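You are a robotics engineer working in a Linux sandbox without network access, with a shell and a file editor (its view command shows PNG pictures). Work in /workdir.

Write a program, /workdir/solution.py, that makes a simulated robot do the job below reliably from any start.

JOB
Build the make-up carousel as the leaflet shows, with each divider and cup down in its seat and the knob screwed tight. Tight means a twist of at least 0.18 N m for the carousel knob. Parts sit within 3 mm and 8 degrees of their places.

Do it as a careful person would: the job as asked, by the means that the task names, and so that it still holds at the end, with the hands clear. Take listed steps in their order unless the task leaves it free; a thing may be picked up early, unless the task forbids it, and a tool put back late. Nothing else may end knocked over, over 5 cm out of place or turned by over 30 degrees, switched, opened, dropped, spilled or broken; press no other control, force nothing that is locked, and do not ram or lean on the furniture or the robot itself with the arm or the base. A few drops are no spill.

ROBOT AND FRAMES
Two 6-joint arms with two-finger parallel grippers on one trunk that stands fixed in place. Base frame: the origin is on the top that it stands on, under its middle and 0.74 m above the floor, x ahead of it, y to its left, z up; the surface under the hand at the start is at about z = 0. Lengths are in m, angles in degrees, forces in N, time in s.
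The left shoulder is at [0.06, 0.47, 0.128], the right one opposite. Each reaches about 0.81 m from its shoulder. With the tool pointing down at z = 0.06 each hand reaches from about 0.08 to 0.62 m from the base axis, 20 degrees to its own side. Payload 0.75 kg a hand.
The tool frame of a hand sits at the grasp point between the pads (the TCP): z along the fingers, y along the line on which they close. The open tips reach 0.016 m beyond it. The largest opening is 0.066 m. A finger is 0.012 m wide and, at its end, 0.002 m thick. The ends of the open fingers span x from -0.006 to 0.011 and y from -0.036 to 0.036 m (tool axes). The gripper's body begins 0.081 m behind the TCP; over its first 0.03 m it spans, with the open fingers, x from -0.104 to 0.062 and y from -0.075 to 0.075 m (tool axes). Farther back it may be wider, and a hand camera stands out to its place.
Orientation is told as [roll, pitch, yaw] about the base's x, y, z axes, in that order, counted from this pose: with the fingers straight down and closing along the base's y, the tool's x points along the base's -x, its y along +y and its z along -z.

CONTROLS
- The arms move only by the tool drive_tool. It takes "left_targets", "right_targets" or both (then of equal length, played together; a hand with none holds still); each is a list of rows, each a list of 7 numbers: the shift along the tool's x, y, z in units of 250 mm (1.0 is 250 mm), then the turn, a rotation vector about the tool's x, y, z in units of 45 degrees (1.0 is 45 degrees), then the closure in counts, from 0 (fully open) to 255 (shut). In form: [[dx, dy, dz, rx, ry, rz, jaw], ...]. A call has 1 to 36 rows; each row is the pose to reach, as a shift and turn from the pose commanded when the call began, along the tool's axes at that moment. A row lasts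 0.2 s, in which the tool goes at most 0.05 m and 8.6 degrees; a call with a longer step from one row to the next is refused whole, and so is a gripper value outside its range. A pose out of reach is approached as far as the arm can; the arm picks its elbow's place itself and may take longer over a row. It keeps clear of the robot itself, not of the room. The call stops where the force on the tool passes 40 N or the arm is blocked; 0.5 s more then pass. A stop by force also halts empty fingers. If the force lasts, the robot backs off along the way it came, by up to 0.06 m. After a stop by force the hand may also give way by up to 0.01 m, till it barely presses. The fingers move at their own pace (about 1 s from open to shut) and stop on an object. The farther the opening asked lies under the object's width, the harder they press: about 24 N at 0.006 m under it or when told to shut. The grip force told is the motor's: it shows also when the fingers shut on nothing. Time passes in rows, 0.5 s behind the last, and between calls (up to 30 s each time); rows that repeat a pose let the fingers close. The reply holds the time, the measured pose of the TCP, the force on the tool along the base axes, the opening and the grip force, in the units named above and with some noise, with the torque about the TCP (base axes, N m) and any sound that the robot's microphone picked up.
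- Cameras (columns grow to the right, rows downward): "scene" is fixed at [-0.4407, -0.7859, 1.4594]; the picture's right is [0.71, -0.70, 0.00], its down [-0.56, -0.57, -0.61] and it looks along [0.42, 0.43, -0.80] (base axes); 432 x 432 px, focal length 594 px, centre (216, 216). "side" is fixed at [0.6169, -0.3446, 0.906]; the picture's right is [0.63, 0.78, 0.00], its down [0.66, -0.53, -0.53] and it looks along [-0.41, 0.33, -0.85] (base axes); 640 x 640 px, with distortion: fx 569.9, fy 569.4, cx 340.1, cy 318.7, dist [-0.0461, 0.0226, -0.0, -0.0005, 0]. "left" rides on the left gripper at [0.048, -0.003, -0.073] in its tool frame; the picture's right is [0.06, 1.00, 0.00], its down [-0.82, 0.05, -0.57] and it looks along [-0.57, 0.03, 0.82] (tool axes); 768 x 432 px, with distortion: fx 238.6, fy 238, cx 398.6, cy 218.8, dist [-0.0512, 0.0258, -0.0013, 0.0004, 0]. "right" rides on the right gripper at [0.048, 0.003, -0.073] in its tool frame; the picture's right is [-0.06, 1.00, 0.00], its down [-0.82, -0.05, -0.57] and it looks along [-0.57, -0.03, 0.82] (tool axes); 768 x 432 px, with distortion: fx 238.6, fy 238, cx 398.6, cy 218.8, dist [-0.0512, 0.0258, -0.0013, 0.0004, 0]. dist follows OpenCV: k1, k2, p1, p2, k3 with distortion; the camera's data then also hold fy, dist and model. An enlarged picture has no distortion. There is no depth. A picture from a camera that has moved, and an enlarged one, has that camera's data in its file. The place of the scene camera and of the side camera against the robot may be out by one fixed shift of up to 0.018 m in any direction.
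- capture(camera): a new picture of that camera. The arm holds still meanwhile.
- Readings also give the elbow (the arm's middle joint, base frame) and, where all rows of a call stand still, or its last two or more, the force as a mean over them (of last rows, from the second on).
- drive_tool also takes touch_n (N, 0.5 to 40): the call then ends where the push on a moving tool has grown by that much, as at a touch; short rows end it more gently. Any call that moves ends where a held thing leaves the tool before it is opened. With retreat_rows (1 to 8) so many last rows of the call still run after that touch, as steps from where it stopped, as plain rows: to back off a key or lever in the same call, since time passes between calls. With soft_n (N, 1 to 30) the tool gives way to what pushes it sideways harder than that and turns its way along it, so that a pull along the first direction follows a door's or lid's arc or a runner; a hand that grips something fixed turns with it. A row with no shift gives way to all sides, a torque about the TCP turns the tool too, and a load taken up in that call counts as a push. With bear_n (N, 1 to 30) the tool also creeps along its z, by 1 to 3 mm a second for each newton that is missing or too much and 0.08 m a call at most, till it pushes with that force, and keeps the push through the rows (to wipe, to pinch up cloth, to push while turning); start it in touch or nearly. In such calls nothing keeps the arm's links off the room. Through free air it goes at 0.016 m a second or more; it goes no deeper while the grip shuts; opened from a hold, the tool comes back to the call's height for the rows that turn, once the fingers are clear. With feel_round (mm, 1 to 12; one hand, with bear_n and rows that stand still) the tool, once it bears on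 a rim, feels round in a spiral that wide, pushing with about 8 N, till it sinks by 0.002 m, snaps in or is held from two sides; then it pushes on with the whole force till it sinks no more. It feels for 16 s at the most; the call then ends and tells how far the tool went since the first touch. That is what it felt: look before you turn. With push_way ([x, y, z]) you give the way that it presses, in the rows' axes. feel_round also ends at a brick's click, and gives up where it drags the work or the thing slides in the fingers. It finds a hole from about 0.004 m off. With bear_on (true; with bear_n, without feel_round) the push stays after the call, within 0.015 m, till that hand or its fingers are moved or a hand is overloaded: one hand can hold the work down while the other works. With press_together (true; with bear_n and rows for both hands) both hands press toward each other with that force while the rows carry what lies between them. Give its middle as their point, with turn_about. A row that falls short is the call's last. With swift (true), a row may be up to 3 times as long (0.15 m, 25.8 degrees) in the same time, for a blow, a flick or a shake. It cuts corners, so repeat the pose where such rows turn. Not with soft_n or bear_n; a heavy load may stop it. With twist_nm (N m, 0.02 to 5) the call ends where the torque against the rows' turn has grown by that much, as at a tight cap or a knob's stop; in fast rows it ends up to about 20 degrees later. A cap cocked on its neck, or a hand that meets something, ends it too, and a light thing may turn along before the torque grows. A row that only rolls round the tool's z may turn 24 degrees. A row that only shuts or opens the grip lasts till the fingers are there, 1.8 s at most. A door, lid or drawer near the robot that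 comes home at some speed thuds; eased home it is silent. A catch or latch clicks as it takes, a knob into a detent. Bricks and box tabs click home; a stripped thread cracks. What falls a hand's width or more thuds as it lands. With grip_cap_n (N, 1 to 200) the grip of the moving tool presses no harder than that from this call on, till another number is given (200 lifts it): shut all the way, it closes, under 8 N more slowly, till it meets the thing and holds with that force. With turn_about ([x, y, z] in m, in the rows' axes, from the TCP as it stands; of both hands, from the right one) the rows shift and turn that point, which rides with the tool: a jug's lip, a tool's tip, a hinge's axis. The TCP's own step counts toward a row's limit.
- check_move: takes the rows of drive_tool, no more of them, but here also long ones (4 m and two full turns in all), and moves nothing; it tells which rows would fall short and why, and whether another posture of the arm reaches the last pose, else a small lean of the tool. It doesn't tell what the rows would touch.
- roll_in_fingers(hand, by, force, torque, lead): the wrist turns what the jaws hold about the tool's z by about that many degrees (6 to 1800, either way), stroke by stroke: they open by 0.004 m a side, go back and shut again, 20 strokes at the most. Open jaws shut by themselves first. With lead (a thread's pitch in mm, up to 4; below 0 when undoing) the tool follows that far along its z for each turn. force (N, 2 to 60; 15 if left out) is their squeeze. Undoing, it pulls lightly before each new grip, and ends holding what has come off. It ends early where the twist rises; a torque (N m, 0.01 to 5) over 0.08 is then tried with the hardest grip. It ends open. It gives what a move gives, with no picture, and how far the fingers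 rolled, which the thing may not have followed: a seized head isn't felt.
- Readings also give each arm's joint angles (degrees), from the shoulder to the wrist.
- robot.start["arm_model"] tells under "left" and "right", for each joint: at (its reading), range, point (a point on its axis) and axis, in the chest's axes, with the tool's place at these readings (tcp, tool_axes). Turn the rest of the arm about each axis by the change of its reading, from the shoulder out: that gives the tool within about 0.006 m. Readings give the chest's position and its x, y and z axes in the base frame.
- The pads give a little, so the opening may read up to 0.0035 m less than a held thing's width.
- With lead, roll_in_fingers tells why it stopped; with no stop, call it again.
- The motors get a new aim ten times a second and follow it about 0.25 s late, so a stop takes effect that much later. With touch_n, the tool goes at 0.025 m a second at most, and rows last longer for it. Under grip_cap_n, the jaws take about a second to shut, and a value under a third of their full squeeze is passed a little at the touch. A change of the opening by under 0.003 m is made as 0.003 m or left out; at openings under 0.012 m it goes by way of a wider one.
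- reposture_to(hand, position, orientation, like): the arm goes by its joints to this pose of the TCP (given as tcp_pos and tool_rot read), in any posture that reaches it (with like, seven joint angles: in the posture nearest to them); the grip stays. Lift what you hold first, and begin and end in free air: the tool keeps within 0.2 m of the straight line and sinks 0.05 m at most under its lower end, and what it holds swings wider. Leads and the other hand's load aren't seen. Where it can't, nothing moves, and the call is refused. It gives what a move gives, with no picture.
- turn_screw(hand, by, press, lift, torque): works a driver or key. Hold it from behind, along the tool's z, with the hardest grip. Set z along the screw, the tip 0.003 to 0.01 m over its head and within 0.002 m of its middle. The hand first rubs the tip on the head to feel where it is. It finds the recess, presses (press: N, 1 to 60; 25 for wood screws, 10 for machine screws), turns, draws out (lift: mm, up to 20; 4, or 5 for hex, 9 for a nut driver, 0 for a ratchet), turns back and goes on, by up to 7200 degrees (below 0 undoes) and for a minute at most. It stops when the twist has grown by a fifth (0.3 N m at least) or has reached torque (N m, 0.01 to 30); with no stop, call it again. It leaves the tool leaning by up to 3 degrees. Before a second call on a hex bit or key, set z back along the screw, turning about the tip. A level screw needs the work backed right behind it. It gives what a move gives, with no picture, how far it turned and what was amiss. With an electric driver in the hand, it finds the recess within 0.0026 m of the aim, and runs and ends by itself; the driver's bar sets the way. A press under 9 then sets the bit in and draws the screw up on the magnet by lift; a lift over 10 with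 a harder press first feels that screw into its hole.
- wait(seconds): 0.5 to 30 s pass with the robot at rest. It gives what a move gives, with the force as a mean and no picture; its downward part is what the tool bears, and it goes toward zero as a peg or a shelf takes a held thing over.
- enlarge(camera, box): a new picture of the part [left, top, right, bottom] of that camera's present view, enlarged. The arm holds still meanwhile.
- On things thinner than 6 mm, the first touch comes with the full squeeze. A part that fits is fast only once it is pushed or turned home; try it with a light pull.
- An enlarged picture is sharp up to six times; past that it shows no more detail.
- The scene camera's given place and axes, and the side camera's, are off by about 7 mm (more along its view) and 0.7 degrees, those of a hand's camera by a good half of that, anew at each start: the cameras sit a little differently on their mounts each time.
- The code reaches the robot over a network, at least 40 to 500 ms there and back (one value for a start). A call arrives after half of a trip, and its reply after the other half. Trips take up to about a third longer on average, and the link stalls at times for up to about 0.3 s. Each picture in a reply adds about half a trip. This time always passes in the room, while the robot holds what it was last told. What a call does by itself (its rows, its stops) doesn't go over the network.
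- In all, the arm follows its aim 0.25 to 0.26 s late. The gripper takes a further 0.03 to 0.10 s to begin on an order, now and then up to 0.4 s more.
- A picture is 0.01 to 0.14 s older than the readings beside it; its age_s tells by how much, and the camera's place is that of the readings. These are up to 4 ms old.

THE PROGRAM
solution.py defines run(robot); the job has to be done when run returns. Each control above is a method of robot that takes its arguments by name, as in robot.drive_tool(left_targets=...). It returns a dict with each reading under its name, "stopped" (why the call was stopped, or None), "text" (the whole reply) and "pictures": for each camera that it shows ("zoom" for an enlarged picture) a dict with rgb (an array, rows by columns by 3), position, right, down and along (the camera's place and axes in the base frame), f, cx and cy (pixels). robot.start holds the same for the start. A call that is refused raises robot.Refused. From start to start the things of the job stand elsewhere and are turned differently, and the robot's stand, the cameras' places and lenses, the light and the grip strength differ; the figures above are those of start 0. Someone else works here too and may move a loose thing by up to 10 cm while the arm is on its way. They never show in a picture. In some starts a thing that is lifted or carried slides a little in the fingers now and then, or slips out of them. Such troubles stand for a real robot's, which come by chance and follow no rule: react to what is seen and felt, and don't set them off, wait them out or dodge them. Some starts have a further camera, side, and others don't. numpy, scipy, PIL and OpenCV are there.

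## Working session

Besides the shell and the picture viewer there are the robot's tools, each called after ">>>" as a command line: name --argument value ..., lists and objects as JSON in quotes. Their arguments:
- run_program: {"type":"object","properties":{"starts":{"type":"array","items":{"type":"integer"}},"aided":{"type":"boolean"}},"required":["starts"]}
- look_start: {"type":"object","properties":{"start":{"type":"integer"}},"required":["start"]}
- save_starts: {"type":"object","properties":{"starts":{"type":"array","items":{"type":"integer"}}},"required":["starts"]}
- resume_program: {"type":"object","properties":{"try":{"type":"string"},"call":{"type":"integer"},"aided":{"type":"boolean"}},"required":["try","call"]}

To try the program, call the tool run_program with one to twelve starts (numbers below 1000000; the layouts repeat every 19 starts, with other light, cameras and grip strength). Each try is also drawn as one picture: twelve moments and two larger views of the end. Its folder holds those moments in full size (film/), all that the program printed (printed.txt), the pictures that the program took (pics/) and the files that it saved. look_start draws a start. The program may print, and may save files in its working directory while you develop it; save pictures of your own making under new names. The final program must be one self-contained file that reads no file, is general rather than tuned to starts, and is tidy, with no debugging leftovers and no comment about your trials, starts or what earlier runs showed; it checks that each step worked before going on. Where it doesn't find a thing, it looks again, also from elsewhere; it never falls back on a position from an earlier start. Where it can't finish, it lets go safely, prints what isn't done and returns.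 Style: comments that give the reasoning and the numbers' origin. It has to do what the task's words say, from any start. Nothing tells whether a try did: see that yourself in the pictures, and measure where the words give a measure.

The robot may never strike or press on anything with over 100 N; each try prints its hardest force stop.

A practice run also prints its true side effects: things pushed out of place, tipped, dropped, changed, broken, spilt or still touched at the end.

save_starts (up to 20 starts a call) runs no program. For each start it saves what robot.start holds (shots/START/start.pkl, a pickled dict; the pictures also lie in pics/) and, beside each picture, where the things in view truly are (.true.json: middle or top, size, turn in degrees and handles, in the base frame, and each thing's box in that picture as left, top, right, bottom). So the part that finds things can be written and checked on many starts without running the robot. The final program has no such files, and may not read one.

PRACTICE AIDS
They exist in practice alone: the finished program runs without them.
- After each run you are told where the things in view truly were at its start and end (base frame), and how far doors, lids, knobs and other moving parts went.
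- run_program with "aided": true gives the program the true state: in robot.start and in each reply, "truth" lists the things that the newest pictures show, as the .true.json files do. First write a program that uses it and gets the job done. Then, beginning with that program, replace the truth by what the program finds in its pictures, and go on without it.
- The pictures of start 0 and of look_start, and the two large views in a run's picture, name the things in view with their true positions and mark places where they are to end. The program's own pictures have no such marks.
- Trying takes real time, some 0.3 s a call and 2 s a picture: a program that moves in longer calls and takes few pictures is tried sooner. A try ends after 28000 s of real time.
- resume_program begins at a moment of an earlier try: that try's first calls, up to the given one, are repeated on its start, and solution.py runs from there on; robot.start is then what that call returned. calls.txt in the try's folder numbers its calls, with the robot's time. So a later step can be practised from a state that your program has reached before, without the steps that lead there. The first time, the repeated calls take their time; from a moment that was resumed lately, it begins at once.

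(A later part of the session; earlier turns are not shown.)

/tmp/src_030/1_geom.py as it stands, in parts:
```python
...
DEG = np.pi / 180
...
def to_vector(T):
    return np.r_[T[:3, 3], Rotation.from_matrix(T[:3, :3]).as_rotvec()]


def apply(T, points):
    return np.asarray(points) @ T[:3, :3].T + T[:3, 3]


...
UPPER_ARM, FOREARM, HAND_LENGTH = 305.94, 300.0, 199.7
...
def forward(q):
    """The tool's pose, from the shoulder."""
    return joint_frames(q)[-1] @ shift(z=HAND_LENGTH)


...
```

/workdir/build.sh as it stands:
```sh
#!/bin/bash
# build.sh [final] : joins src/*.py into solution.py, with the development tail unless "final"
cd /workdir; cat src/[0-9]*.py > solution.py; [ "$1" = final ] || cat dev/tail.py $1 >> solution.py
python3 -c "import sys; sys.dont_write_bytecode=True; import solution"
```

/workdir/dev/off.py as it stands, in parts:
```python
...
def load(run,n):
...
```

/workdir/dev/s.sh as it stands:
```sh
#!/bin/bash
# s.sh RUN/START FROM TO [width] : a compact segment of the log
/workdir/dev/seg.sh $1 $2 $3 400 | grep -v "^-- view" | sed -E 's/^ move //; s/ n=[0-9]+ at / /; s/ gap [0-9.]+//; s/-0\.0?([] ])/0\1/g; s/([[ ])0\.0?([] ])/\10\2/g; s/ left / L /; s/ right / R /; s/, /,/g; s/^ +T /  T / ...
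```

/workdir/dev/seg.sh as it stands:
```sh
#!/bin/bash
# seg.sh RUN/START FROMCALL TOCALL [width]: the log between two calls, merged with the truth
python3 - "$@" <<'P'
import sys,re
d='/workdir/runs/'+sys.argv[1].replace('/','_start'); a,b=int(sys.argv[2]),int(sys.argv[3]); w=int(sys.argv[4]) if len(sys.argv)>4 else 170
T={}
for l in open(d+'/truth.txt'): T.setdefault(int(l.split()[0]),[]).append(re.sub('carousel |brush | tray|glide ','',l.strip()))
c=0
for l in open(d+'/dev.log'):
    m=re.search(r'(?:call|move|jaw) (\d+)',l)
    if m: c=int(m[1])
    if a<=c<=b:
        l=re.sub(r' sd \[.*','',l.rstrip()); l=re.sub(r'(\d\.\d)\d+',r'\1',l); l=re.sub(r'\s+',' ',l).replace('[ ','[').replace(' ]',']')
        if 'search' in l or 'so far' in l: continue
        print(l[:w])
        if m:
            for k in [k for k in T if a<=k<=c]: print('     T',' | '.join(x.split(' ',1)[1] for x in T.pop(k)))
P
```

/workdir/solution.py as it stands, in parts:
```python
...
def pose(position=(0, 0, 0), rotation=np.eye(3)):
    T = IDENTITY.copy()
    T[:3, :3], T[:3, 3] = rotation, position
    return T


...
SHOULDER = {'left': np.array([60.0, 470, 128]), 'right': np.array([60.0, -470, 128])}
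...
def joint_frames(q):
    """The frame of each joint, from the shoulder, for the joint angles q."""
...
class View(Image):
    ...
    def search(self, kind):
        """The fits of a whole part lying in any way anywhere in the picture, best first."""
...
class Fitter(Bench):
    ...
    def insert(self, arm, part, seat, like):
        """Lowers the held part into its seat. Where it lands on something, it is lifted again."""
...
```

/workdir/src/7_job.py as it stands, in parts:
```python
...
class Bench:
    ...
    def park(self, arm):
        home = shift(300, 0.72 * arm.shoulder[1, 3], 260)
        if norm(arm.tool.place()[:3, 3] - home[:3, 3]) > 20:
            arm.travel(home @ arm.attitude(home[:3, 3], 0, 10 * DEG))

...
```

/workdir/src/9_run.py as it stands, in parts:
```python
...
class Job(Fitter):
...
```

```bash
cd /workdir; dev/s.sh 041/62 1360 1395 400 | head -70; tail -3 runs/041_start62/rec.txt | cut -c1-1500; grep -n "out of reach" runs/041_start62/rec.txt | head -2 | cut -c1-1800
```

```text
1360 L [317. 75.4 192.4] err [0.2 -1.5 3.5] F [2.0,-4.0,7.9] miss [0.4 -1.7 -0.4 -0.3 -0.3 -0.2]
  T turntable [322,80,98] t0 y-93 | divider [320,32,57] t0 y87 | cup [285,47,115] t0 y-8 | cup [289,117,115] t0 y-93 | cup [359,112,115] t0 y110 | sleeve [322,80,126] t0 y-93 | ring dish [322,80,151] t0 y-93 | knob [322,79,180] t0 y145
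1361 L [316.8 75.3 192.5] err [-0.1 0 0.1] F [0.2,-0.1,-2.1] miss [0.3 -1.8 -0.3 -0.4 -0.3 -0.2]
  T divider [325,129,57] t0 y-92 | sleeve [323,80,72] t0 y-93 | cup [322,80,99] t0 y-94 | ring dish [322,79,151] t0 y-93
 match dish 0.6 n=225 d [0 -1.1 0.1 0.2 0 -0.6]
 match dish 0.5 n=219 d [0 -1.2 0.2 1.7 0.9 -0.5]
 match dish 0.6 n=219 d [-0.1 0.2 0.2 1.3 0.5 -0.1]
 match knob 0.8 n=104 d [0 0.2 0 0.7 -0.1 0]
 match turntable 0.7 n=210 d [0 -0.1 0.1 -0.2 -0.1 0]
 match turntable 0.7 n=209 d [-0.3 -1 0.5 -0.2 -0.3 1.]
 match dish 0.6 n=241 d [0.1 -0.1 0 0.2 0.1 0]
 match knob 0.7 n=82 d [0.1 -0.2 0.1 0 0 0]
 CHECK miss [0.3 -0.3 -0.3 -0.3 -0.2 0.4]
 jaw 1364 L 42 -> 42.3 grip 0
  T knob [322,80,180] t0 y145
1365 L [308.1 89.4 236.7] err [-1.9 0.1 2.1] F [0.8,-1.6,-4.3]
 match dish 0.6 n=222 d [0.1 0.2 0 -0.4 -0.1 0]
 match dish 0.6 n=223 d [0.2 0.1 0 -0.8 -0.3 0]
 match dish 0.6 n=223 d [0 0 0 0 0 0]
 match knob 0.8 n=120 d [-0.2 -0.2 -0.3 0.5 0 0]
 match turntable 0.7 n=209 d [0 0.1 0.1 -0.1 0.1 0]
 match turntable 0.7 n=209 d [0 0 0.3 -0.1 -0.1 0.9]
 match dish 0.7 n=245 d [-0.2 0 0 0 0.1 0]
 match knob 0.8 n=138 d [0.2 0 0.1 -0.3 -0.1 0]
 CHECK miss [0.3 -0.5 -0.3 -0.1 0 0.4]
== fasten call 1367
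1368 L [300. 337.8 263.9] err [0 -0.6 3.8] F [4.1,-2.8,2.3]
 jaw 1369 R 24 -> 24.4 grip 0.1
 NOTE 1371 {'right hand out of reach,approached as far as the arm can': "row 13 (row 13: the arm would meet the robot's body; short by 0 m and 0 degrees)"}
!! TROUBLE the R arm: out of reach
1371 R [192.8 86.2 134.2] err [-2.5 4.7 47.6] F [-0.1,2.0,3.6]
 jaw 1372 R 24.4 -> 24.4 grip 0.2
 NOTE 1373 {'right hand out of reach,approached as far as the arm can': "row 1 (row 1: the arm would meet the robot's body; short by 0 m and 0 degrees)"}
!! TROUBLE the R arm: out of reach
1373 R [192.7 86.2 134.] err [39.1 -1.6 -22.2] F [-0.7,1.5,3.2]
 jaw 1374 R 24.4 -> 24.4 grip 0
 NOTE 1375 {'right hand out of reach,approached as far as the arm can': "row 1 (row 1: the arm would meet the robot's body; short by 0 m and 0 degrees)"}
!! TROUBLE the R arm: out of reach
1375 R [192.8 86. 133.1] err [39.2 -1.8 -22.9] F [0.2,0.2,1.8]
 jaw 1376 R 24.4 -> 24.4 grip 0
 NOTE 1377 {'right hand out of reach,approached as far as the arm can': "row 1 (row 1: the arm would meet the robot's body; short by 0 m and 0 degrees)"}
!! TROUBLE the R arm: out of reach
1377 R [192.8 86. 132.6] err [39.2 -1.7 -22.5] F [-0.1,0.6,2.0]
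 jaw 1378 R 24.4 -> 24.4 grip 0
 NOTE 1379 {'right hand out of reach,approached as far as the arm can': "row 1 (row 1: the arm would meet the robot's body; short by 0 m and 0 degrees)"}
!! TROUBLE the R arm: out of reach
1379 R [192.7 86. 132.1] err [39 -1.7 -22.5] F [0.6,-0.6,1.5]
 jaw 1380 R 24.4 -> 24.4 grip 0
 NOTE 1381 {'right hand out of reach,approached as far as the arm can': "row 1 (row 1: the arm would meet the robot's body; short by 0 m and 0 degrees)"}
!! TROUBLE the R arm: out of reach
1381 R [192.7 86.1 131.8] err [39.2 -1.6 -22.2] F [-0.1,-0.6,1.9]
 jaw 1382 R 24.4 -> 24.4 grip 0.2
 NOTE 1383 {'right hand out of reach,approached as far as the arm can': "row 1 (row 1: the arm would meet the robot's body; short by 0 m and 0 degrees)"}
!! TROUBLE the R arm: out of reach
1383 R [192.6 86.1 131.5] err [39.1 -1.8 -22.3] F [-0.4,-1.3,1.0]
 jaw 1384 R 24.4 -> 24.4 grip 0
 NOTE 1385 {'right hand out of reach,approached as far as the arm can': "row 1 (row 1: the arm would meet the robot's body; short by 0 m and 0 degrees)"}
!! TROUBLE the R arm: out of reach
1385 R [192.4 86. 130.9] err [39 -1.9 -22.5] F [-0.2,-1.3,1.0]
 jaw 1386 R 24.4 -> 24.4 grip 0
 NOTE 1387 {'right hand out of reach,approached as far as the arm can': "row 1 (row 1: the arm would meet the robot's body; short by 0 m and 0 degrees)"}
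!! TROUBLE the R arm: out of reach
1387 R [192.4 86. 130.6] err [39.2 -1.7 -22.2] F [0.2,-2.0,1.1]
 jaw 1388 R 24.4 -> 24.4 grip 0
 NOTE 1389 {'right hand out of reach,approached as far as the arm can': "row 1 (row 1: the arm would meet the robot's body; short by 0 m and 0 degrees)"}
!! TROUBLE the R arm: out of reach
1389 R [192.4 86. 130.5] err [39.2 -1.7 -22.0] F [0.7,-1.7,0.5]
 jaw 1390 R 24.4 -> 24.4 grip 0
 NOTE 1391 {'right hand out of reach,approached as far as the arm can': "row 1 (row 1: the arm would meet the robot's body; short by 0 m and 0 degrees)"}
!! TROUBLE the R arm: out of reach
(1391, 'drive_tool', {}, {'stopped': None, 'time': 2225.9, 'left_tcp_pos': [0.3053, 0.3488, 0.2626], 'left_tool_rot': [6.4, -9.8, -34.8], 'left_force': [0.4, -0.5, 0.8], 'left_moment': [-0.06, 0.01, -0.02], 'left_finger_gap': 0.0423, 'left_gripper_force': 0.1, 'left_joint angles': [30.5, -22.7, 0.0, 106.9, -5.7, 85.7, -3.9], 'right_tcp_pos': [0.1854, 0.1028, 0.1293], 'right_tool_rot': [5.5, -62.2, -4.8], 'right_force': [0.4, -2.4, 1.6], 'right_moment': [-0.02, 0.06, -0.05], 'right_finger_gap': 0.0244, 'right_gripper_force': 0.0, 'right_joint angles': [95.2, 52.2, 0.0, 46.0, -62.1, 89.4, 101.9], 'right hand out of reach, approached as far as the arm can': "row 1 (row 1: the arm would meet the robot's body; short by 0.015 m and 0.0 degrees)", "right joints allow a turn about the tool's z of": [70.0, -120.0]})
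(1392, 'drive_tool', {}, {'stopped': None, 'time': 2233.9, 'left_tcp_pos': [0.3052, 0.349, 0.2628], 'left_tool_rot': [6.4, -9.8, -34.7], 'left_force': [1.3, 0.2, 0.1], 'left_moment': [-0.01, -0.02, 0.01], 'left_finger_gap': 0.0423, 'left_gripper_force': 0.0, 'left_joint angles': [30.5, -22.8, 0.0, 106.9, -5.7, 85.7, -3.9], 'right_tcp_pos': [0.355, -0.2429, 0.2545], 'right_tool_rot': [-11.2, -14.2, 22.3], 'right_force': [4.4, 6.1, 3.9], 'right_moment': [-0.16, 0.09, -0.06], 'right_finger_gap': 0.0244, 'right_gripper_force': 0.1, 'right_joint angles': [46.1, -3.6, 0.0, 91.1, -16.1, 84.3, 25.6], "right joints allow a turn about the tool's z of": [150.0, -200.0]})
(1393, 'drive_tool', {}, {'stopped': None, 'time': 2237.5, 'left_tcp_pos': [0.3051, 0.349, 0.2628], 'left_tool_rot': [6.4, -9.8, -34.7], 'left_force': [0.8, -0.5, 0.5], 'left_mean force': [0.74, -0.41, 0.12], 'left_moment': [-0.01, -0.03, 0.0], 'left_finger_gap': 0.0423, 'left_gripper_force': 0.1, 'left_joint angles': [30.4, -22.8, 0.0, 106.9, -5.7, 85.7, -3.8], 'right_tcp_pos': [0.3098, -0.3297, 0.259], 'right_tool_rot': [-0.6, -12.9, 28.4], 'right_force': [4.9, 3.7, 3.9], 'right_mean force': [4.51, 2.94, 3.8], 'right_moment': [-0.19, 0.17, 0.0], 'right_finger_gap': 0.0244, 'right_gripper_force': 0.0, 'right_joint angles': [29.9, -21.9, 0.0, 107.1, -0.9, 82.0, 1.6], "right joints allow a turn about the tool's z of": [170.0, -170.0]})
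1066:(1371, 'drive_tool', {}, {'stopped': None, 'time': 2204.8, 'left_tcp_pos': [0.3055, 0.348, 0.2626], 'left_tool_rot': [6.4, -9.8, -34.8], 'left_force': [1.7, -1.9, 0.7], 'left_moment': [-0.05, -0.08, -0.03], 'left_finger_gap': 0.0423, 'left_gripper_force': 0.1, 'left_joint angles': [30.5, -22.6, 0.0, 106.8, -5.7, 85.6, -3.9], 'right_tcp_pos': [0.1859, 0.103, 0.1333], 'right_tool_rot': [6.7, -62.1, -5.9], 'right_force': [-0.1, 2.0, 3.6], 'right_moment': [-0.12, 0.06, -0.23], 'right_finger_gap': 0.0244, 'right_gripper_force': 0.0, 'right_joint angles': [95.1, 51.9, 0.0, 45.7, -62.0, 89.5, 101.8], 'right hand out of reach, approached as far as the arm can': "row 13 (row 13: the arm would meet the robot's body; short by 0.015 m and 0.0 degrees)", "right joints allow a turn about the tool's z of": [70.0, -120.0]})
1068:(1373, 'drive_tool', {}, {'stopped': None, 'time': 2206.9, 'left_tcp_pos': [0.3054, 0.3481, 0.2626], 'left_tool_rot': [6.4, -9.8, -34.8], 'left_force': [1.7, -1.0, -0.4], 'left_moment': [-0.06, -0.04, -0.04], 'left_finger_gap': 0.0423, 'left_gripper_force': 0.1, 'left_joint angles': [30.5, -22.6, 0.0, 106.8, -5.7, 85.6, -3.9], 'right_tcp_pos': [0.1858, 0.103, 0.1331], 'right_tool_rot': [6.5, -62.1, -5.7], 'right_force': [-0.7, 1.5, 3.2], 'right_moment': [-0.12, 0.04, -0.19], 'right_finger_gap': 0.0244, 'right_gripper_force': 0.0, 'right_joint angles': [95.1, 51.9, 0.0, 45.8, -62.0, 89.5, 101.8], 'right hand out of reach, approached as far as the arm can': "row 1 (row 1: the arm would meet the robot's body; short by 0.015 m and 0.0 degrees)", "right joints allow a turn about the tool's z of": [70.0, -120.0]})
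```

View /workdir/runs/041_start62/film.png

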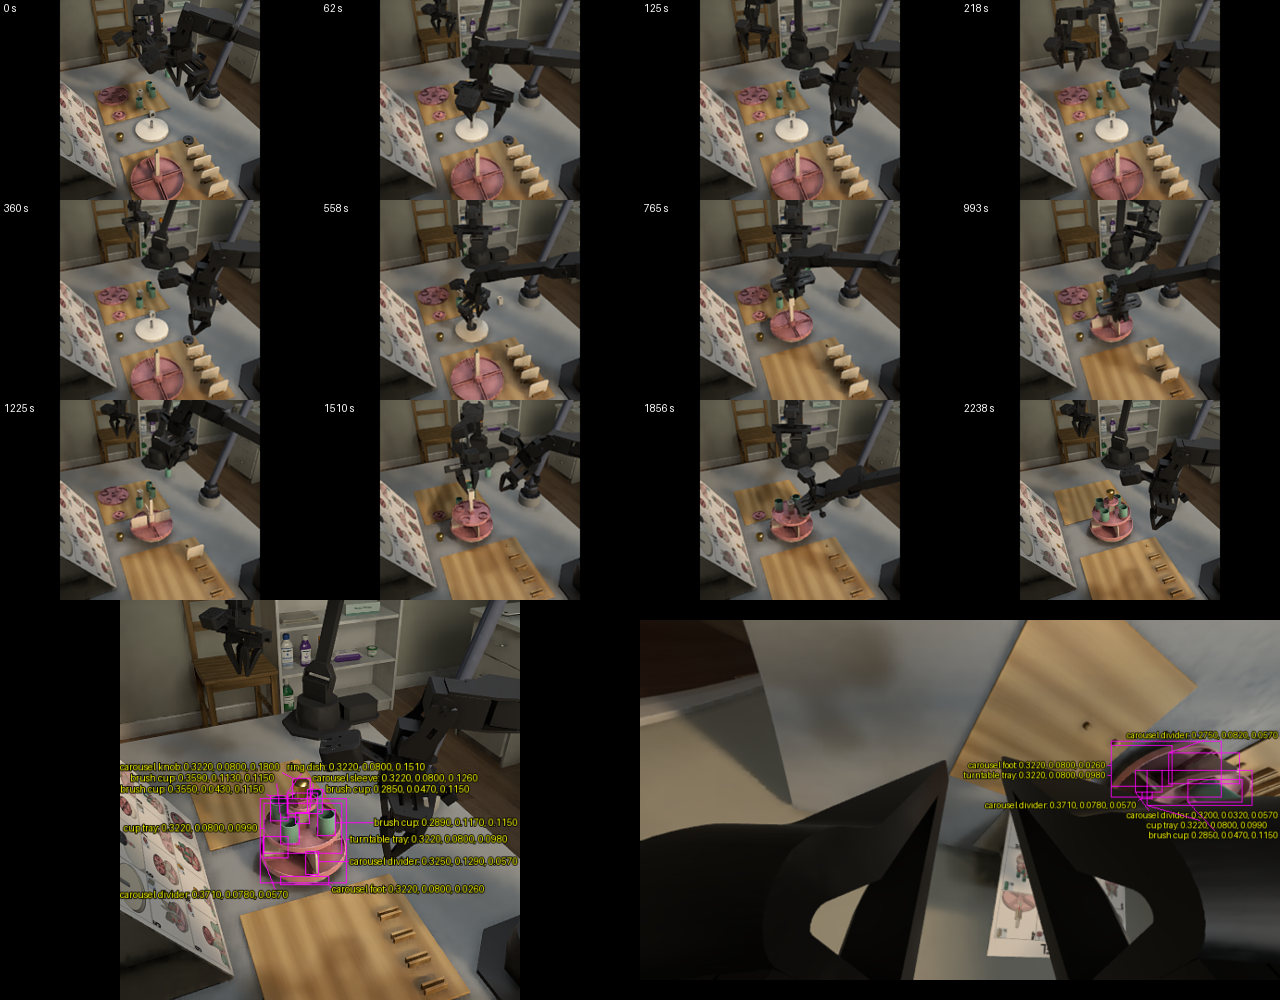

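```bash
cd /workdir; cat src/1_geom.py; grep -l "check_move" dev/* runs/*/solution.py 2>/dev/null | head; grep -h "robot's body\|would meet" runs/*/dev.log | sed 's/.*(row [0-9]*: //' | cut -d';' -f1 | sort | uniq -c
```

```text
import contextlib
import functools
import itertools

import cv2
import numpy as np
from numpy.linalg import inv, norm
from scipy.spatial import ConvexHull
from scipy.spatial.transform import Rotation

# ---------------------------------------------------------------------------
# Poses (4 x 4 matrices, lengths in mm) and the arm's kinematics
# ---------------------------------------------------------------------------

DEG = np.pi / 180
IDENTITY = np.eye(4)


def pose(position=(0, 0, 0), rotation=np.eye(3)):
    T = IDENTITY.copy()
    T[:3, :3], T[:3, 3] = rotation, position
    return T


def shift(x=0.0, y=0.0, z=0.0):
    return pose((x, y, z))


def turn(axis, angle):
    """A turn by `angle` radians about the axis 'x', 'y' or 'z'."""
    i, j = {'x': (1, 2), 'y': (2, 0), 'z': (0, 1)}[axis]
    T = IDENTITY.copy()
    T[i, i] = T[j, j] = np.cos(angle)
    T[j, i], T[i, j] = np.sin(angle), -np.sin(angle)
    return T


def from_vector(v):
    """The pose for a shift v[:3] and a rotation vector v[3:]."""
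    return pose(v[:3], cv2.Rodrigues(np.array(v[3:], float))[0])


def to_vector(T):
    return np.r_[T[:3, 3], Rotation.from_matrix(T[:3, :3]).as_rotvec()]


def apply(T, points):
    return np.asarray(points) @ T[:3, :3].T + T[:3, 3]


def adjoint(T):
    """Carries a small motion (shift, turn) from T's own axes to the outer frame."""
    x, y, z = T[:3, 3]
    A = np.zeros((6, 6))
    A[:3, :3] = A[3:, 3:] = T[:3, :3]
    A[:3, 3:] = np.array([[0, -z, y], [z, 0, -x], [-y, x, 0]]) @ T[:3, :3]
    return A


def lean(T):
    """The angle between T's z axis and the z axis of the outer frame."""
    return np.arccos(np.clip(T[2, 2], -1, 1))


def bearing(vector):
    return np.arctan2(vector[1], vector[0])


def spread(xy, z, tilt, yaw):
    """Standard deviations of a pose in its own axes, from mm and degrees."""
    return np.array([xy, xy, z, tilt * DEG, tilt * DEG, yaw * DEG])


FINGERS_DOWN = np.diag([-1.0, 1, -1, 1])
# From arm_model: the shoulders, and the lengths of upper arm, forearm and wrist to TCP.
SHOULDER = {'left': np.array([60.0, 470, 128]), 'right': np.array([60.0, -470, 128])}
UPPER_ARM, FOREARM, HAND_LENGTH = 305.94, 300.0, 199.7
JOINT_AXES = 'zyyzyz'


def joint_frames(q):
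    """The frame of each joint, from the shoulder, for the joint angles q."""
    T, frames = IDENTITY, []
    for axis, angle, length in zip(JOINT_AXES, q, (0, 0, UPPER_ARM, FOREARM, 0, 0)):
        link = turn(axis, angle)
        link[2, 3] = length
        T = T @ link
        frames.append(T)
    return frames


def forward(q):
    """The tool's pose, from the shoulder."""
    return joint_frames(q)[-1] @ shift(z=HAND_LENGTH)


def inverse(T):
    """Joint angles, elbow up, for the tool pose T. Out of reach, the elbow is straight."""
    wrist = T[:3, 3] - T[:3, 2] * HAND_LENGTH
    cosine = (wrist @ wrist - UPPER_ARM**2 - FOREARM**2) / (2 * UPPER_ARM * FOREARM)
    waist, elbow = bearing(wrist), np.arccos(np.clip(cosine, -1, 1))
    shoulder = (np.arctan2(norm(wrist[:2]), wrist[2])
                - np.arctan2(FOREARM * np.sin(elbow), UPPER_ARM + FOREARM * np.cos(elbow)))
    M = (turn('z', waist) @ turn('y', shoulder + elbow)).T[:3, :3] @ T[:3, :3]
    return np.array([waist, shoulder, elbow, np.arctan2(M[1, 2], M[0, 2]),
                     np.arccos(np.clip(M[2, 2], -1, 1)), np.arctan2(M[2, 1], -M[2, 0])])

dev/x_body.py
runs/003_start0/solution.py
runs/029_start0/solution.py
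     17 the arm would meet the other arm
     25 the arm would meet the robot's body
```

```bash
cd /workdir; cat dev/x_body.py; grep -h "would meet" runs/0{20..41}*/dev.log | cut -c1-170 | sort | uniq | head -50; grep -c "would meet" runs/*/dev.log | grep -v ":0"
```

```text
def _run(robot):
    job = Job(robot); arm = job.right; job.park(arm); out = []
    for head in 20, 100:
      for z in 25, 70, 130, 200:
        for tilt in -20, 0, 25:
          for roll in 0, 45, 90, 135, 170:
            rs = np.arange(260, 50, -6)
            Ts = [shift(60, -470, 0) @ turn('z', head * DEG) @ shift(r, 0, z) @ turn('y', -tilt * DEG) @ FINGERS_DOWN @ turn('z', roll * DEG) for r in rs]
            rows = [(to_vector(inv(arm.command) @ T) / np.repeat([250, 45 * DEG], 3)).tolist() + [0] for T in Ts]
            try: r = robot.r.check_move(right_targets=rows)
            except robot.Refused as e: r = {'text': str(e)}
            out.append((head, z, tilt, roll, r['text']))
    _pk.dump(out, open('body.pkl', 'wb')); print(out[0], out[7])
   NOTE 1371 {'right hand out of reach, approached as far as the arm can': "row 13 (row 13: the arm would meet the robot's body; short by 0.015 m and 0.0 degrees)"}
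   NOTE 1373 {'right hand out of reach, approached as far as the arm can': "row 1 (row 1: the arm would meet the robot's body; short by 0.015 m and 0.0 degrees)"}
   NOTE 1375 {'right hand out of reach, approached as far as the arm can': "row 1 (row 1: the arm would meet the robot's body; short by 0.015 m and 0.0 degrees)"}
   NOTE 1377 {'right hand out of reach, approached as far as the arm can': "row 1 (row 1: the arm would meet the robot's body; short by 0.012 m and 0.0 degrees)"}
   NOTE 1379 {'right hand out of reach, approached as far as the arm can': "row 1 (row 1: the arm would meet the robot's body; short by 0.01 m and 0.0 degrees)"}
   NOTE 1381 {'right hand out of reach, approached as far as the arm can': "row 1 (row 1: the arm would meet the robot's body; short by 0.012 m and 0.0 degrees)"}
   NOTE 1383 {'right hand out of reach, approached as far as the arm can': "row 1 (row 1: the arm would meet the robot's body; short by 0.011 m and 0.0 degrees)"}
   NOTE 1385 {'right hand out of reach, approached as far as the arm can': "row 1 (row 1: the arm would meet the robot's body; short by 0.011 m and 0.0 degrees)"}
   NOTE 1387 {'right hand out of reach, approached as far as the arm can': "row 1 (row 1: the arm would meet the robot's body; short by 0.011 m and 0.0 degrees)"}
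   NOTE 1389 {'right hand out of reach, approached as far as the arm can': "row 1 (row 1: the arm would meet the robot's body; short by 0.011 m and 0.0 degrees)"}
   NOTE 1391 {'right hand out of reach, approached as far as the arm can': "row 1 (row 1: the arm would meet the robot's body; short by 0.015 m and 0.0 degrees)"}
   NOTE 264 {'left hand out of reach, approached as far as the arm can': 'row 26 (row 26: the arm would meet the other arm; short by 0.011 m and 1.0 degrees)'}
   NOTE 270 {'left hand out of reach, approached as far as the arm can': 'row 28 (row 28: the arm would meet the other arm; short by 0.007 m and 1.0 degrees)'}
   NOTE 276 {'left hand out of reach, approached as far as the arm can': 'row 26 (row 26: the arm would meet the other arm; short by 0.008 m and 1.0 degrees)'}
   NOTE 282 {'left hand out of reach, approached as far as the arm can': 'row 28 (row 28: the arm would meet the other arm; short by 0.006 m and 1.0 degrees)'}
   NOTE 288 {'left hand out of reach, approached as far as the arm can': 'row 26 (row 26: the arm would meet the other arm; short by 0.01 m and 1.0 degrees)'}
   NOTE 288 {'left hand out of reach, approached as far as the arm can': 'row 27 (row 27: the arm would meet the other arm; short by 0.011 m and 0.0 degrees)'}
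   NOTE 294 {'left hand out of reach, approached as far as the arm can': 'row 26 (row 26: the arm would meet the other arm; short by 0.01 m and 1.0 degrees)'}
   NOTE 295 {'left hand out of reach, approached as far as the arm can': 'row 27 (row 27: the arm would meet the other arm; short by 0.012 m and 0.0 degrees)'}
   NOTE 302 {'left hand out of reach, approached as far as the arm can': 'row 27 (row 27: the arm would meet the other arm; short by 0.01 m and 0.0 degrees)'}
   NOTE 309 {'left hand out of reach, approached as far as the arm can': 'row 27 (row 27: the arm would meet the other arm; short by 0.006 m and 0.0 degrees)'}
   NOTE 316 {'left hand out of reach, approached as far as the arm can': 'row 27 (row 27: the arm would meet the other arm; short by 0.011 m and 0.0 degrees)'}
   NOTE 323 {'left hand out of reach, approached as far as the arm can': 'row 22 (row 22: the arm would meet the other arm; short by 0.005 m and 0.0 degrees)'}
   NOTE 323 {'left hand out of reach, approached as far as the arm can': 'row 27 (row 27: the arm would meet the other arm; short by 0.013 m and 0.0 degrees)'}
   NOTE 329 {'left hand out of reach, approached as far as the arm can': 'row 27 (row 27: the arm would meet the other arm; short by 0.004 m and 0.0 degrees)'}
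   NOTE 336 {'left hand out of reach, approached as far as the arm can': 'row 22 (row 22: the arm would meet the other arm; short by 0.01 m and 0.0 degrees)'}
   NOTE 343 {'left hand out of reach, approached as far as the arm can': 'row 22 (row 22: the arm would meet the other arm; short by 0.009 m and 0.0 degrees)'}
   NOTE 692 {'left hand out of reach, approached as far as the arm can': 'row 4 (row 4: the arm would meet the other arm; short by 0.009 m and 0.0 degrees)', 'stops so fa
   NOTE 894 {'right hand out of reach, approached as far as the arm can': "row 1 (row 1: the arm would meet the robot's body; short by 0.004 m and 0.0 degrees)"}
   NOTE 905 {'right hand out of reach, approached as far as the arm can': "row 1 (row 1: the arm would meet the robot's body; short by 0.003 m and 0.0 degrees)"}
   NOTE 916 {'right hand out of reach, approached as far as the arm can': "row 1 (row 1: the arm would meet the robot's body; short by 0.004 m and 0.0 degrees)"}
   NOTE 918 {'right hand out of reach, approached as far as the arm can': "row 1 (row 1: the arm would meet the robot's body; short by 0.003 m and 0.0 degrees)"}
   NOTE 927 {'right hand out of reach, approached as far as the arm can': "row 1 (row 1: the arm would meet the robot's body; short by 0.004 m and 0.0 degrees)"}
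   NOTE 928 {'right hand out of reach, approached as far as the arm can': "row 1 (row 1: the arm would meet the robot's body; short by 0.003 m and 0.0 degrees)"}
   NOTE 933 {'right hand out of reach, approached as far as the arm can': "row 1 (row 1: the arm would meet the robot's body; short by 0.005 m and 0.0 degrees)"}
   NOTE 938 {'right hand out of reach, approached as far as the arm can': "row 1 (row 1: the arm would meet the robot's body; short by 0.003 m and 0.0 degrees)"}
   NOTE 939 {'right hand out of reach, approached as far as the arm can': "row 1 (row 1: the arm would meet the robot's body; short by 0.004 m and 0.0 degrees)"}
   NOTE 947 {'right hand out of reach, approached as far as the arm can': "row 1 (row 1: the arm would meet the robot's body; short by 0.003 m and 0.0 degrees)"}
   NOTE 950 {'right hand out of reach, approached as far as the arm can': "row 1 (row 1: the arm would meet the robot's body; short by 0.003 m and 0.0 degrees)"}
   NOTE 961 {'right hand out of reach, approached as far as the arm can': "row 1 (row 1: the arm would meet the robot's body; short by 0.004 m and 0.0 degrees)"}
   NOTE 975 {'right hand out of reach, approached as far as the arm can': "row 1 (row 1: the arm would meet the robot's body; short by 0.004 m and 0.0 degrees)"}
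runs/028_start32/dev.log:4
runs/028_start33/dev.log:5
runs/028_start35/dev.log:5
runs/030_start41/dev.log:1
runs/031_start43/dev.log:6
runs/031_start44/dev.log:6
runs/031_start47/dev.log:4
runs/041_start62/dev.log:11
```

```bash
cd /workdir; cat > dev/x_trunk.py <<'E'
def _run(robot):
    job = Job(robot); out = []; rng = np.random.default_rng(1)
    job.park(job.left); job.park(job.right)
    for k in range(260):
        arm = job.right if k % 4 else job.left; sg = 1 if arm is job.right else -1
        while True:
            q = np.array([0, rng.uniform(10, 75), rng.uniform(20, 110), rng.uniform(-100, 100), rng.uniform(15, 115), rng.uniform(-160, 160)]) * DEG
            T = arm.shoulder @ forward(q); w = apply(T, [0, 0, -HAND_LENGTH])
            if 15 < T[2, 3] < 280 and T[2, 2] < -0.2 and w[0] > 60 + 330: break
        qs = [np.r_[sg * a * DEG, q[1:]] for a in np.arange(70, 106, 1)]
        rows = [(to_vector(inv(arm.command) @ arm.shoulder @ forward(x)) / np.repeat([250, 45 * DEG], 3)).tolist() + [0] for x in qs]
        try: r = robot.r.check_move(**{arm.side + '_targets': rows})
        except robot.Refused as e: r = {'text': str(e)}
        out.append((arm.side, qs, r['text']))
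    _pk.dump(out, open('body.pkl', 'wb')); print(out[0][2], out[7][2])
E
./build.sh dev/x_trunk.py
```

```text
(no output)
```

>>> run_program --starts '[0]' --aided true

```text
start 0: the program ran to its end; ended at 149 s after 262 calls; force stops 0; side effects: none; picture: runs/042_start0/film.png
truly, at the start (base frame, m): carousel foot middle [0.33, 0.024, 0.026], turned -95.0 degrees; glide ring middle [0.259, 0.141, 0.011], turned -18.0 degrees; turntable tray middle [0.391, 0.27, 0.079], turned -87.0 degrees; carousel divider middle [0.231, 0.373, 0.035], turned 3.0 degrees; carousel divider middle [0.233, 0.324, 0.035], turned 3.0 degrees; carousel divider middle [0.235, 0.274, 0.035], turned 3.0 degrees; carousel divider middle [0.238, 0.224, 0.035], turned 3.0 degrees; carousel sleeve middle [0.275, -0.087, 0.023], turned -70.0 degrees; cup tray middle [0.408, -0.257, 0.016], turned -90.0 degrees; brush cup middle [0.181, -0.156, 0.027], turned 139.0 degrees; brush cup middle [0.258, -0.153, 0.029], turned -70.0 degrees; brush cup middle [0.221, -0.249, 0.029], turned 169.0 degrees; brush cup middle [0.225, -0.377, 0.023], turned 96.0 degrees; carousel sleeve middle [0.422, -0.15, 0.023], turned 131.0 degrees; ring dish middle [0.471, -0.064, 0.013], turned -179.0 degrees; carousel knob middle [0.482, 0.049, 0.016], turned 162.0 degrees
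truly, at the end (base frame, m): carousel foot middle [0.33, 0.024, 0.026], turned -95.0 degrees; glide ring middle [0.259, 0.141, 0.011], turned -18.0 degrees; turntable tray middle [0.391, 0.27, 0.079], turned -87.0 degrees; carousel divider middle [0.231, 0.373, 0.035], turned 3.0 degrees; carousel divider middle [0.233, 0.324, 0.035], turned 3.0 degrees; carousel divider middle [0.235, 0.274, 0.035], turned 3.0 degrees; carousel divider middle [0.238, 0.224, 0.035], turned 3.0 degrees; carousel sleeve middle [0.275, -0.087, 0.023], turned -70.0 degrees; cup tray middle [0.408, -0.257, 0.016], turned -90.0 degrees; brush cup middle [0.181, -0.156, 0.027], turned 139.0 degrees; brush cup middle [0.258, -0.153, 0.029], turned -70.0 degrees; brush cup middle [0.221, -0.249, 0.029], turned 169.0 degrees; brush cup middle [0.225, -0.377, 0.023], turned 96.0 degrees; carousel sleeve middle [0.422, -0.15, 0.023], turned 131.0 degrees; ring dish middle [0.471, -0.064, 0.013], turned -179.0 degrees; carousel knob middle [0.482, 0.049, 0.016], turned 162.0 degrees
left hand would fall short: row 1, 2, 3, 4, 5, 6, 7, 8, 9, 10, 11, 12, 13, 14, 15, 16, 17, 18, 19, 20, 21, 22, 23, 24, 25, 26, 27, 28, 29, 30, 31, 32, 33, 34, 35, 36 (row 1: joint 6 at its end (1 is at the shoulder); short by 0.076 m and 36.0 degrees; no clear posture reaches the last pose from here; it does with the tool turned by [-13.0, -21.0, -17.0] degrees about the base axes) right hand would fall short: row 13, 14, 15, 16, 17, 18, 19, 20, 21, 22, 23, 24, 25, 26, 27, 28, 29, 30, 31, 32, 33, 34, 35, 36 (row 13: the arm would meet the robot's body; short by 0.005 m and 1.0 degrees; no clear posture reaches the last pose from here; it does with the tool turned by [8.0, 11.0, -27.0] degrees about the base axes)
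```

```bash
cd /workdir; cat > dev/trunk.py <<'E'
import sys,pickle,re,numpy as np; sys.path.insert(0,'.'); sys.dont_write_bytecode=True
import solution as S
np.set_printoptions(precision=0,suppress=True,linewidth=200)
out=pickle.load(open('runs/042_start0/body.pkl','rb')); rows=[]
for side,qs,t in out:
    m=re.search(r"\(row (\d+): the arm would meet the robot's body",t)
    if not m or int(m[1])==1: continue
    q=qs[int(m[1])-1]; sh=S.pose(S.SHOULDER[side]); F=[sh@T for T in S.joint_frames(q)]
    e,w=F[2][:3,3],F[3][:3,3]; T=sh@S.forward(q)
    seg=np.linspace(e,w,100); d=np.hypot(seg[:,0],seg[:,1]); k=d.argmin()
    seg2=np.linspace(w,T[:3,3],100); d2=np.hypot(seg2[:,0],seg2[:,1]); k2=d2.argmin()
    rows.append((side[0],abs(q[0])/S.DEG,k,d[k],seg[k,2],k2,d2[k2],seg2[k2,2],w))
print(len(rows))
for r in sorted(rows,key=lambda r:r[4])[::2]: print(r[0],'waist %.0f fore k%d d%.0f z%.0f | hand k%d d%.0f z%.0f'%r[1:8],r[8])
E
python3 dev/trunk.py
```

```text
193
r waist 85 fore k99 d101 z100 | hand k15 d97 z88 [100. -10. 100.]
r waist 101 fore k99 d57 z122 | hand k3 d57 z121 [-21. -53. 122.]
l waist 71 fore k76 d210 z138 | hand k99 d94 z42 [215.  20.  90.]
r waist 75 fore k99 d180 z147 | hand k97 d78 z37 [171. -55. 147.]
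r waist 96 fore k99 d90 z157 | hand k26 d78 z134 [ 20. -88. 157.]
l waist 95 fore k91 d19 z169 | hand k0 d27 z155 [ 17. -22. 155.]
r waist 73 fore k99 d199 z175 | hand k99 d71 z32 [175. -95. 175.]
r waist 93 fore k67 d35 z177 | hand k0 d98 z144 [ 31.  93. 144.]
r waist 104 fore k99 d99 z178 | hand k27 d88 z146 [-34. -93. 178.]
r waist 79 fore k99 d149 z179 | hand k82 d82 z69 [144. -40. 179.]
r waist 90 fore k99 d70 z184 | hand k0 d70 z184 [ 60. -35. 184.]
r waist 85 fore k99 d114 z191 | hand k59 d68 z115 [ 96. -62. 191.]
r waist 95 fore k99 d21 z196 | hand k0 d21 z196 [ 19.  -7. 196.]
r waist 89 fore k99 d69 z198 | hand k25 d58 z165 [ 68. -14. 198.]
r waist 94 fore k70 d27 z200 | hand k0 d89 z173 [ 21.  86. 173.]
l waist 89 fore k85 d68 z203 | hand k33 d62 z136 [ 69. -36. 184.]
r waist 96 fore k75 d11 z204 | hand k0 d69 z178 [  3.  69. 178.]
r waist 96 fore k61 d11 z205 | hand k28 d113 z143 [ -2. 116. 194.]
r waist 91 fore k77 d52 z207 | hand k3 d81 z179 [ 51.  63. 182.]
r waist 94 fore k74 d27 z211 | hand k0 d77 z186 [ 22.  74. 186.]
r waist 74 fore k99 d207 z213 | hand k99 d66 z72 [ 156. -136.  213.]
l waist 84 fore k99 d112 z216 | hand k54 d78 z143 [105.  39. 216.]
r waist 78 fore k61 d156 z217 | hand k99 d83 z17 [176.  76. 184.]
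r waist 84 fore k99 d137 z217 | hand k74 d70 z125 [100. -94. 217.]
l waist 72 fore k89 d202 z220 | hand k99 d51 z95 [200.  39. 204.]
r waist 83 fore k99 d146 z220 | hand k99 d85 z44 [ 105. -102.  220.]
r waist 88 fore k67 d76 z222 | hand k41 d94 z170 [ 80.  93. 199.]
l waist 98 fore k65 d6 z225 | hand k0 d101 z209 [-20. -99. 209.]
l waist 98 fore k88 d6 z225 | hand k0 d30 z212 [-10. -29. 212.]
r waist 97 fore k63 d2 z227 | hand k0 d109 z218 [-11. 108. 218.]
r waist 96 fore k62 d11 z229 | hand k0 d114 z226 [ -1. 114. 226.]
l waist 98 fore k62 d6 z229 | hand k0 d112 z225 [ -22. -110.  225.]
r waist 82 fore k76 d125 z231 | hand k62 d77 z163 [133.  47. 205.]
r waist 86 fore k99 d111 z232 | hand k59 d106 z118 [ 88. -68. 232.]
r waist 99 fore k99 d62 z235 | hand k0 d62 z235 [ -5. -62. 235.]
r waist 96 fore k79 d11 z236 | hand k0 d59 z218 [  4.  59. 218.]
r waist 95 fore k71 d19 z237 | hand k0 d86 z219 [ 11.  85. 219.]
r waist 98 fore k93 d6 z240 | hand k0 d17 z233 [ -8.  15. 233.]
r waist 87 fore k99 d97 z243 | hand k39 d72 z198 [ 82. -52. 243.]
r waist 91 fore k99 d60 z248 | hand k28 d55 z197 [ 52. -28. 248.]
r waist 97 fore k64 d3 z253 | hand k0 d105 z252 [-11. 104. 252.]
r waist 90 fore k99 d60 z255 | hand k3 d60 z249 [ 60.  -2. 255.]
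r waist 97 fore k68 d2 z256 | hand k3 d93 z245 [ -9.  93. 248.]
l waist 97 fore k84 d3 z260 | hand k0 d42 z247 [ -3. -42. 247.]
r waist 87 fore k99 d114 z261 | hand k98 d87 z77 [ 80. -80. 261.]
r waist 97 fore k73 d3 z264 | hand k0 d77 z252 [ -7.  76. 252.]
r waist 92 fore k65 d44 z266 | hand k30 d98 z243 [ 40. 105. 268.]
r waist 99 fore k97 d14 z267 | hand k5 d14 z258 [-15.   4. 265.]
r waist 98 fore k69 d6 z269 | hand k0 d90 z263 [-18.  88. 263.]
r waist 96 fore k99 d35 z269 | hand k0 d35 z269 [ 14. -32. 269.]
l waist 81 fore k99 d138 z272 | hand k99 d49 z100 [125.  59. 272.]
l waist 100 fore k86 d23 z275 | hand k0 d44 z265 [-29. -34. 265.]
r waist 97 fore k66 d2 z275 | hand k0 d99 z280 [-10.  99. 280.]
r waist 100 fore k99 d56 z276 | hand k21 d40 z259 [-13. -54. 276.]
r waist 78 fore k99 d169 z278 | hand k99 d35 z152 [140. -95. 278.]
r waist 89 fore k83 d68 z284 | hand k99 d69 z76 [ 69.  47. 274.]
l waist 86 fore k99 d93 z287 | hand k43 d40 z265 [ 92.   7. 287.]
l waist 98 fore k78 d6 z290 | hand k25 d59 z240 [-15. -63. 282.]
l waist 85 fore k87 d101 z293 | hand k57 d64 z208 [103. -27. 284.]
l waist 96 fore k91 d11 z295 | hand k0 d25 z290 [  8. -24. 290.]
r waist 78 fore k70 d156 z298 | hand k92 d17 z232 [171.  52. 287.]
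r waist 83 fore k92 d117 z299 | hand k54 d51 z268 [118.   5. 294.]
r waist 99 fore k70 d14 z300 | hand k6 d88 z302 [-28.  85. 306.]
r waist 92 fore k99 d75 z300 | hand k0 d75 z300 [ 46. -59. 300.]
l waist 101 fore k87 d31 z303 | hand k20 d41 z265 [-37. -30. 297.]
r waist 91 fore k99 d57 z306 | hand k25 d38 z278 [ 52. -22. 306.]
r waist 83 fore k81 d117 z308 | hand k65 d13 z269 [123.  40. 300.]
r waist 91 fore k99 d107 z309 | hand k89 d14 z164 [ 53. -92. 309.]
l waist 99 fore k79 d14 z312 | hand k0 d63 z309 [-24. -58. 309.]
r waist 87 fore k72 d85 z315 | hand k99 d36 z135 [ 89.  76. 318.]
r waist 99 fore k76 d14 z321 | hand k0 d72 z324 [-25.  68. 324.]
l waist 104 fore k99 d75 z322 | hand k42 d7 z282 [-42.  62. 322.]
r waist 100 fore k75 d23 z324 | hand k0 d75 z328 [-35.  66. 328.]
r waist 85 fore k99 d135 z325 | hand k76 d7 z251 [ 92. -99. 325.]
r waist 99 fore k75 d14 z325 | hand k18 d67 z312 [-26.  70. 331.]
r waist 98 fore k91 d6 z331 | hand k0 d26 z329 [ -9.  24. 329.]
r waist 95 fore k99 d59 z335 | hand k22 d46 z312 [ 24. -54. 335.]
r waist 102 fore k79 d39 z335 | hand k0 d71 z337 [-51.  50. 337.]
r waist 100 fore k73 d23 z337 | hand k0 d82 z353 [-36.  73. 353.]
r waist 102 fore k92 d39 z344 | hand k45 d3 z263 [-43.  13. 342.]
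r waist 92 fore k99 d84 z346 | hand k68 d36 z232 [ 46. -71. 346.]
r waist 88 fore k99 d82 z349 | hand k40 d39 z314 [ 75. -32. 349.]
r waist 102 fore k92 d39 z353 | hand k0 d44 z352 [-42.  12. 352.]
r waist 103 fore k98 d47 z356 | hand k33 d20 z304 [-47.  -8. 356.]
l waist 89 fore k99 d69 z357 | hand k36 d20 z326 [ 68.  13. 357.]
r waist 92 fore k99 d109 z361 | hand k68 d10 z278 [ 47. -99. 361.]
r waist 92 fore k99 d66 z364 | hand k74 d31 z227 [ 45. -48. 364.]
r waist 81 fore k77 d133 z367 | hand k92 d23 z262 [141.  44. 375.]
r waist 97 fore k93 d3 z372 | hand k74 d16 z224 [ -0.  20. 373.]
l waist 94 fore k99 d29 z381 | hand k15 d16 z363 [ 28.   9. 381.]
r waist 103 fore k99 d52 z385 | hand k21 d40 z359 [-41. -33. 385.]
r waist 91 fore k84 d52 z402 | hand k23 d65 z374 [ 51.  45. 415.]
l waist 90 fore k92 d60 z413 | hand k99 d12 z224 [ 60. -22. 417.]
r waist 98 fore k99 d70 z418 | hand k0 d70 z418 [  4. -70. 418.]
r waist 94 fore k90 d27 z425 | hand k14 d35 z408 [ 25.  28. 433.]
l waist 103 fore k99 d47 z431 | hand k79 d9 z278 [-46.  13. 431.]
l waist 103 fore k99 d113 z443 | hand k96 d5 z285 [-23. 110. 443.]
```

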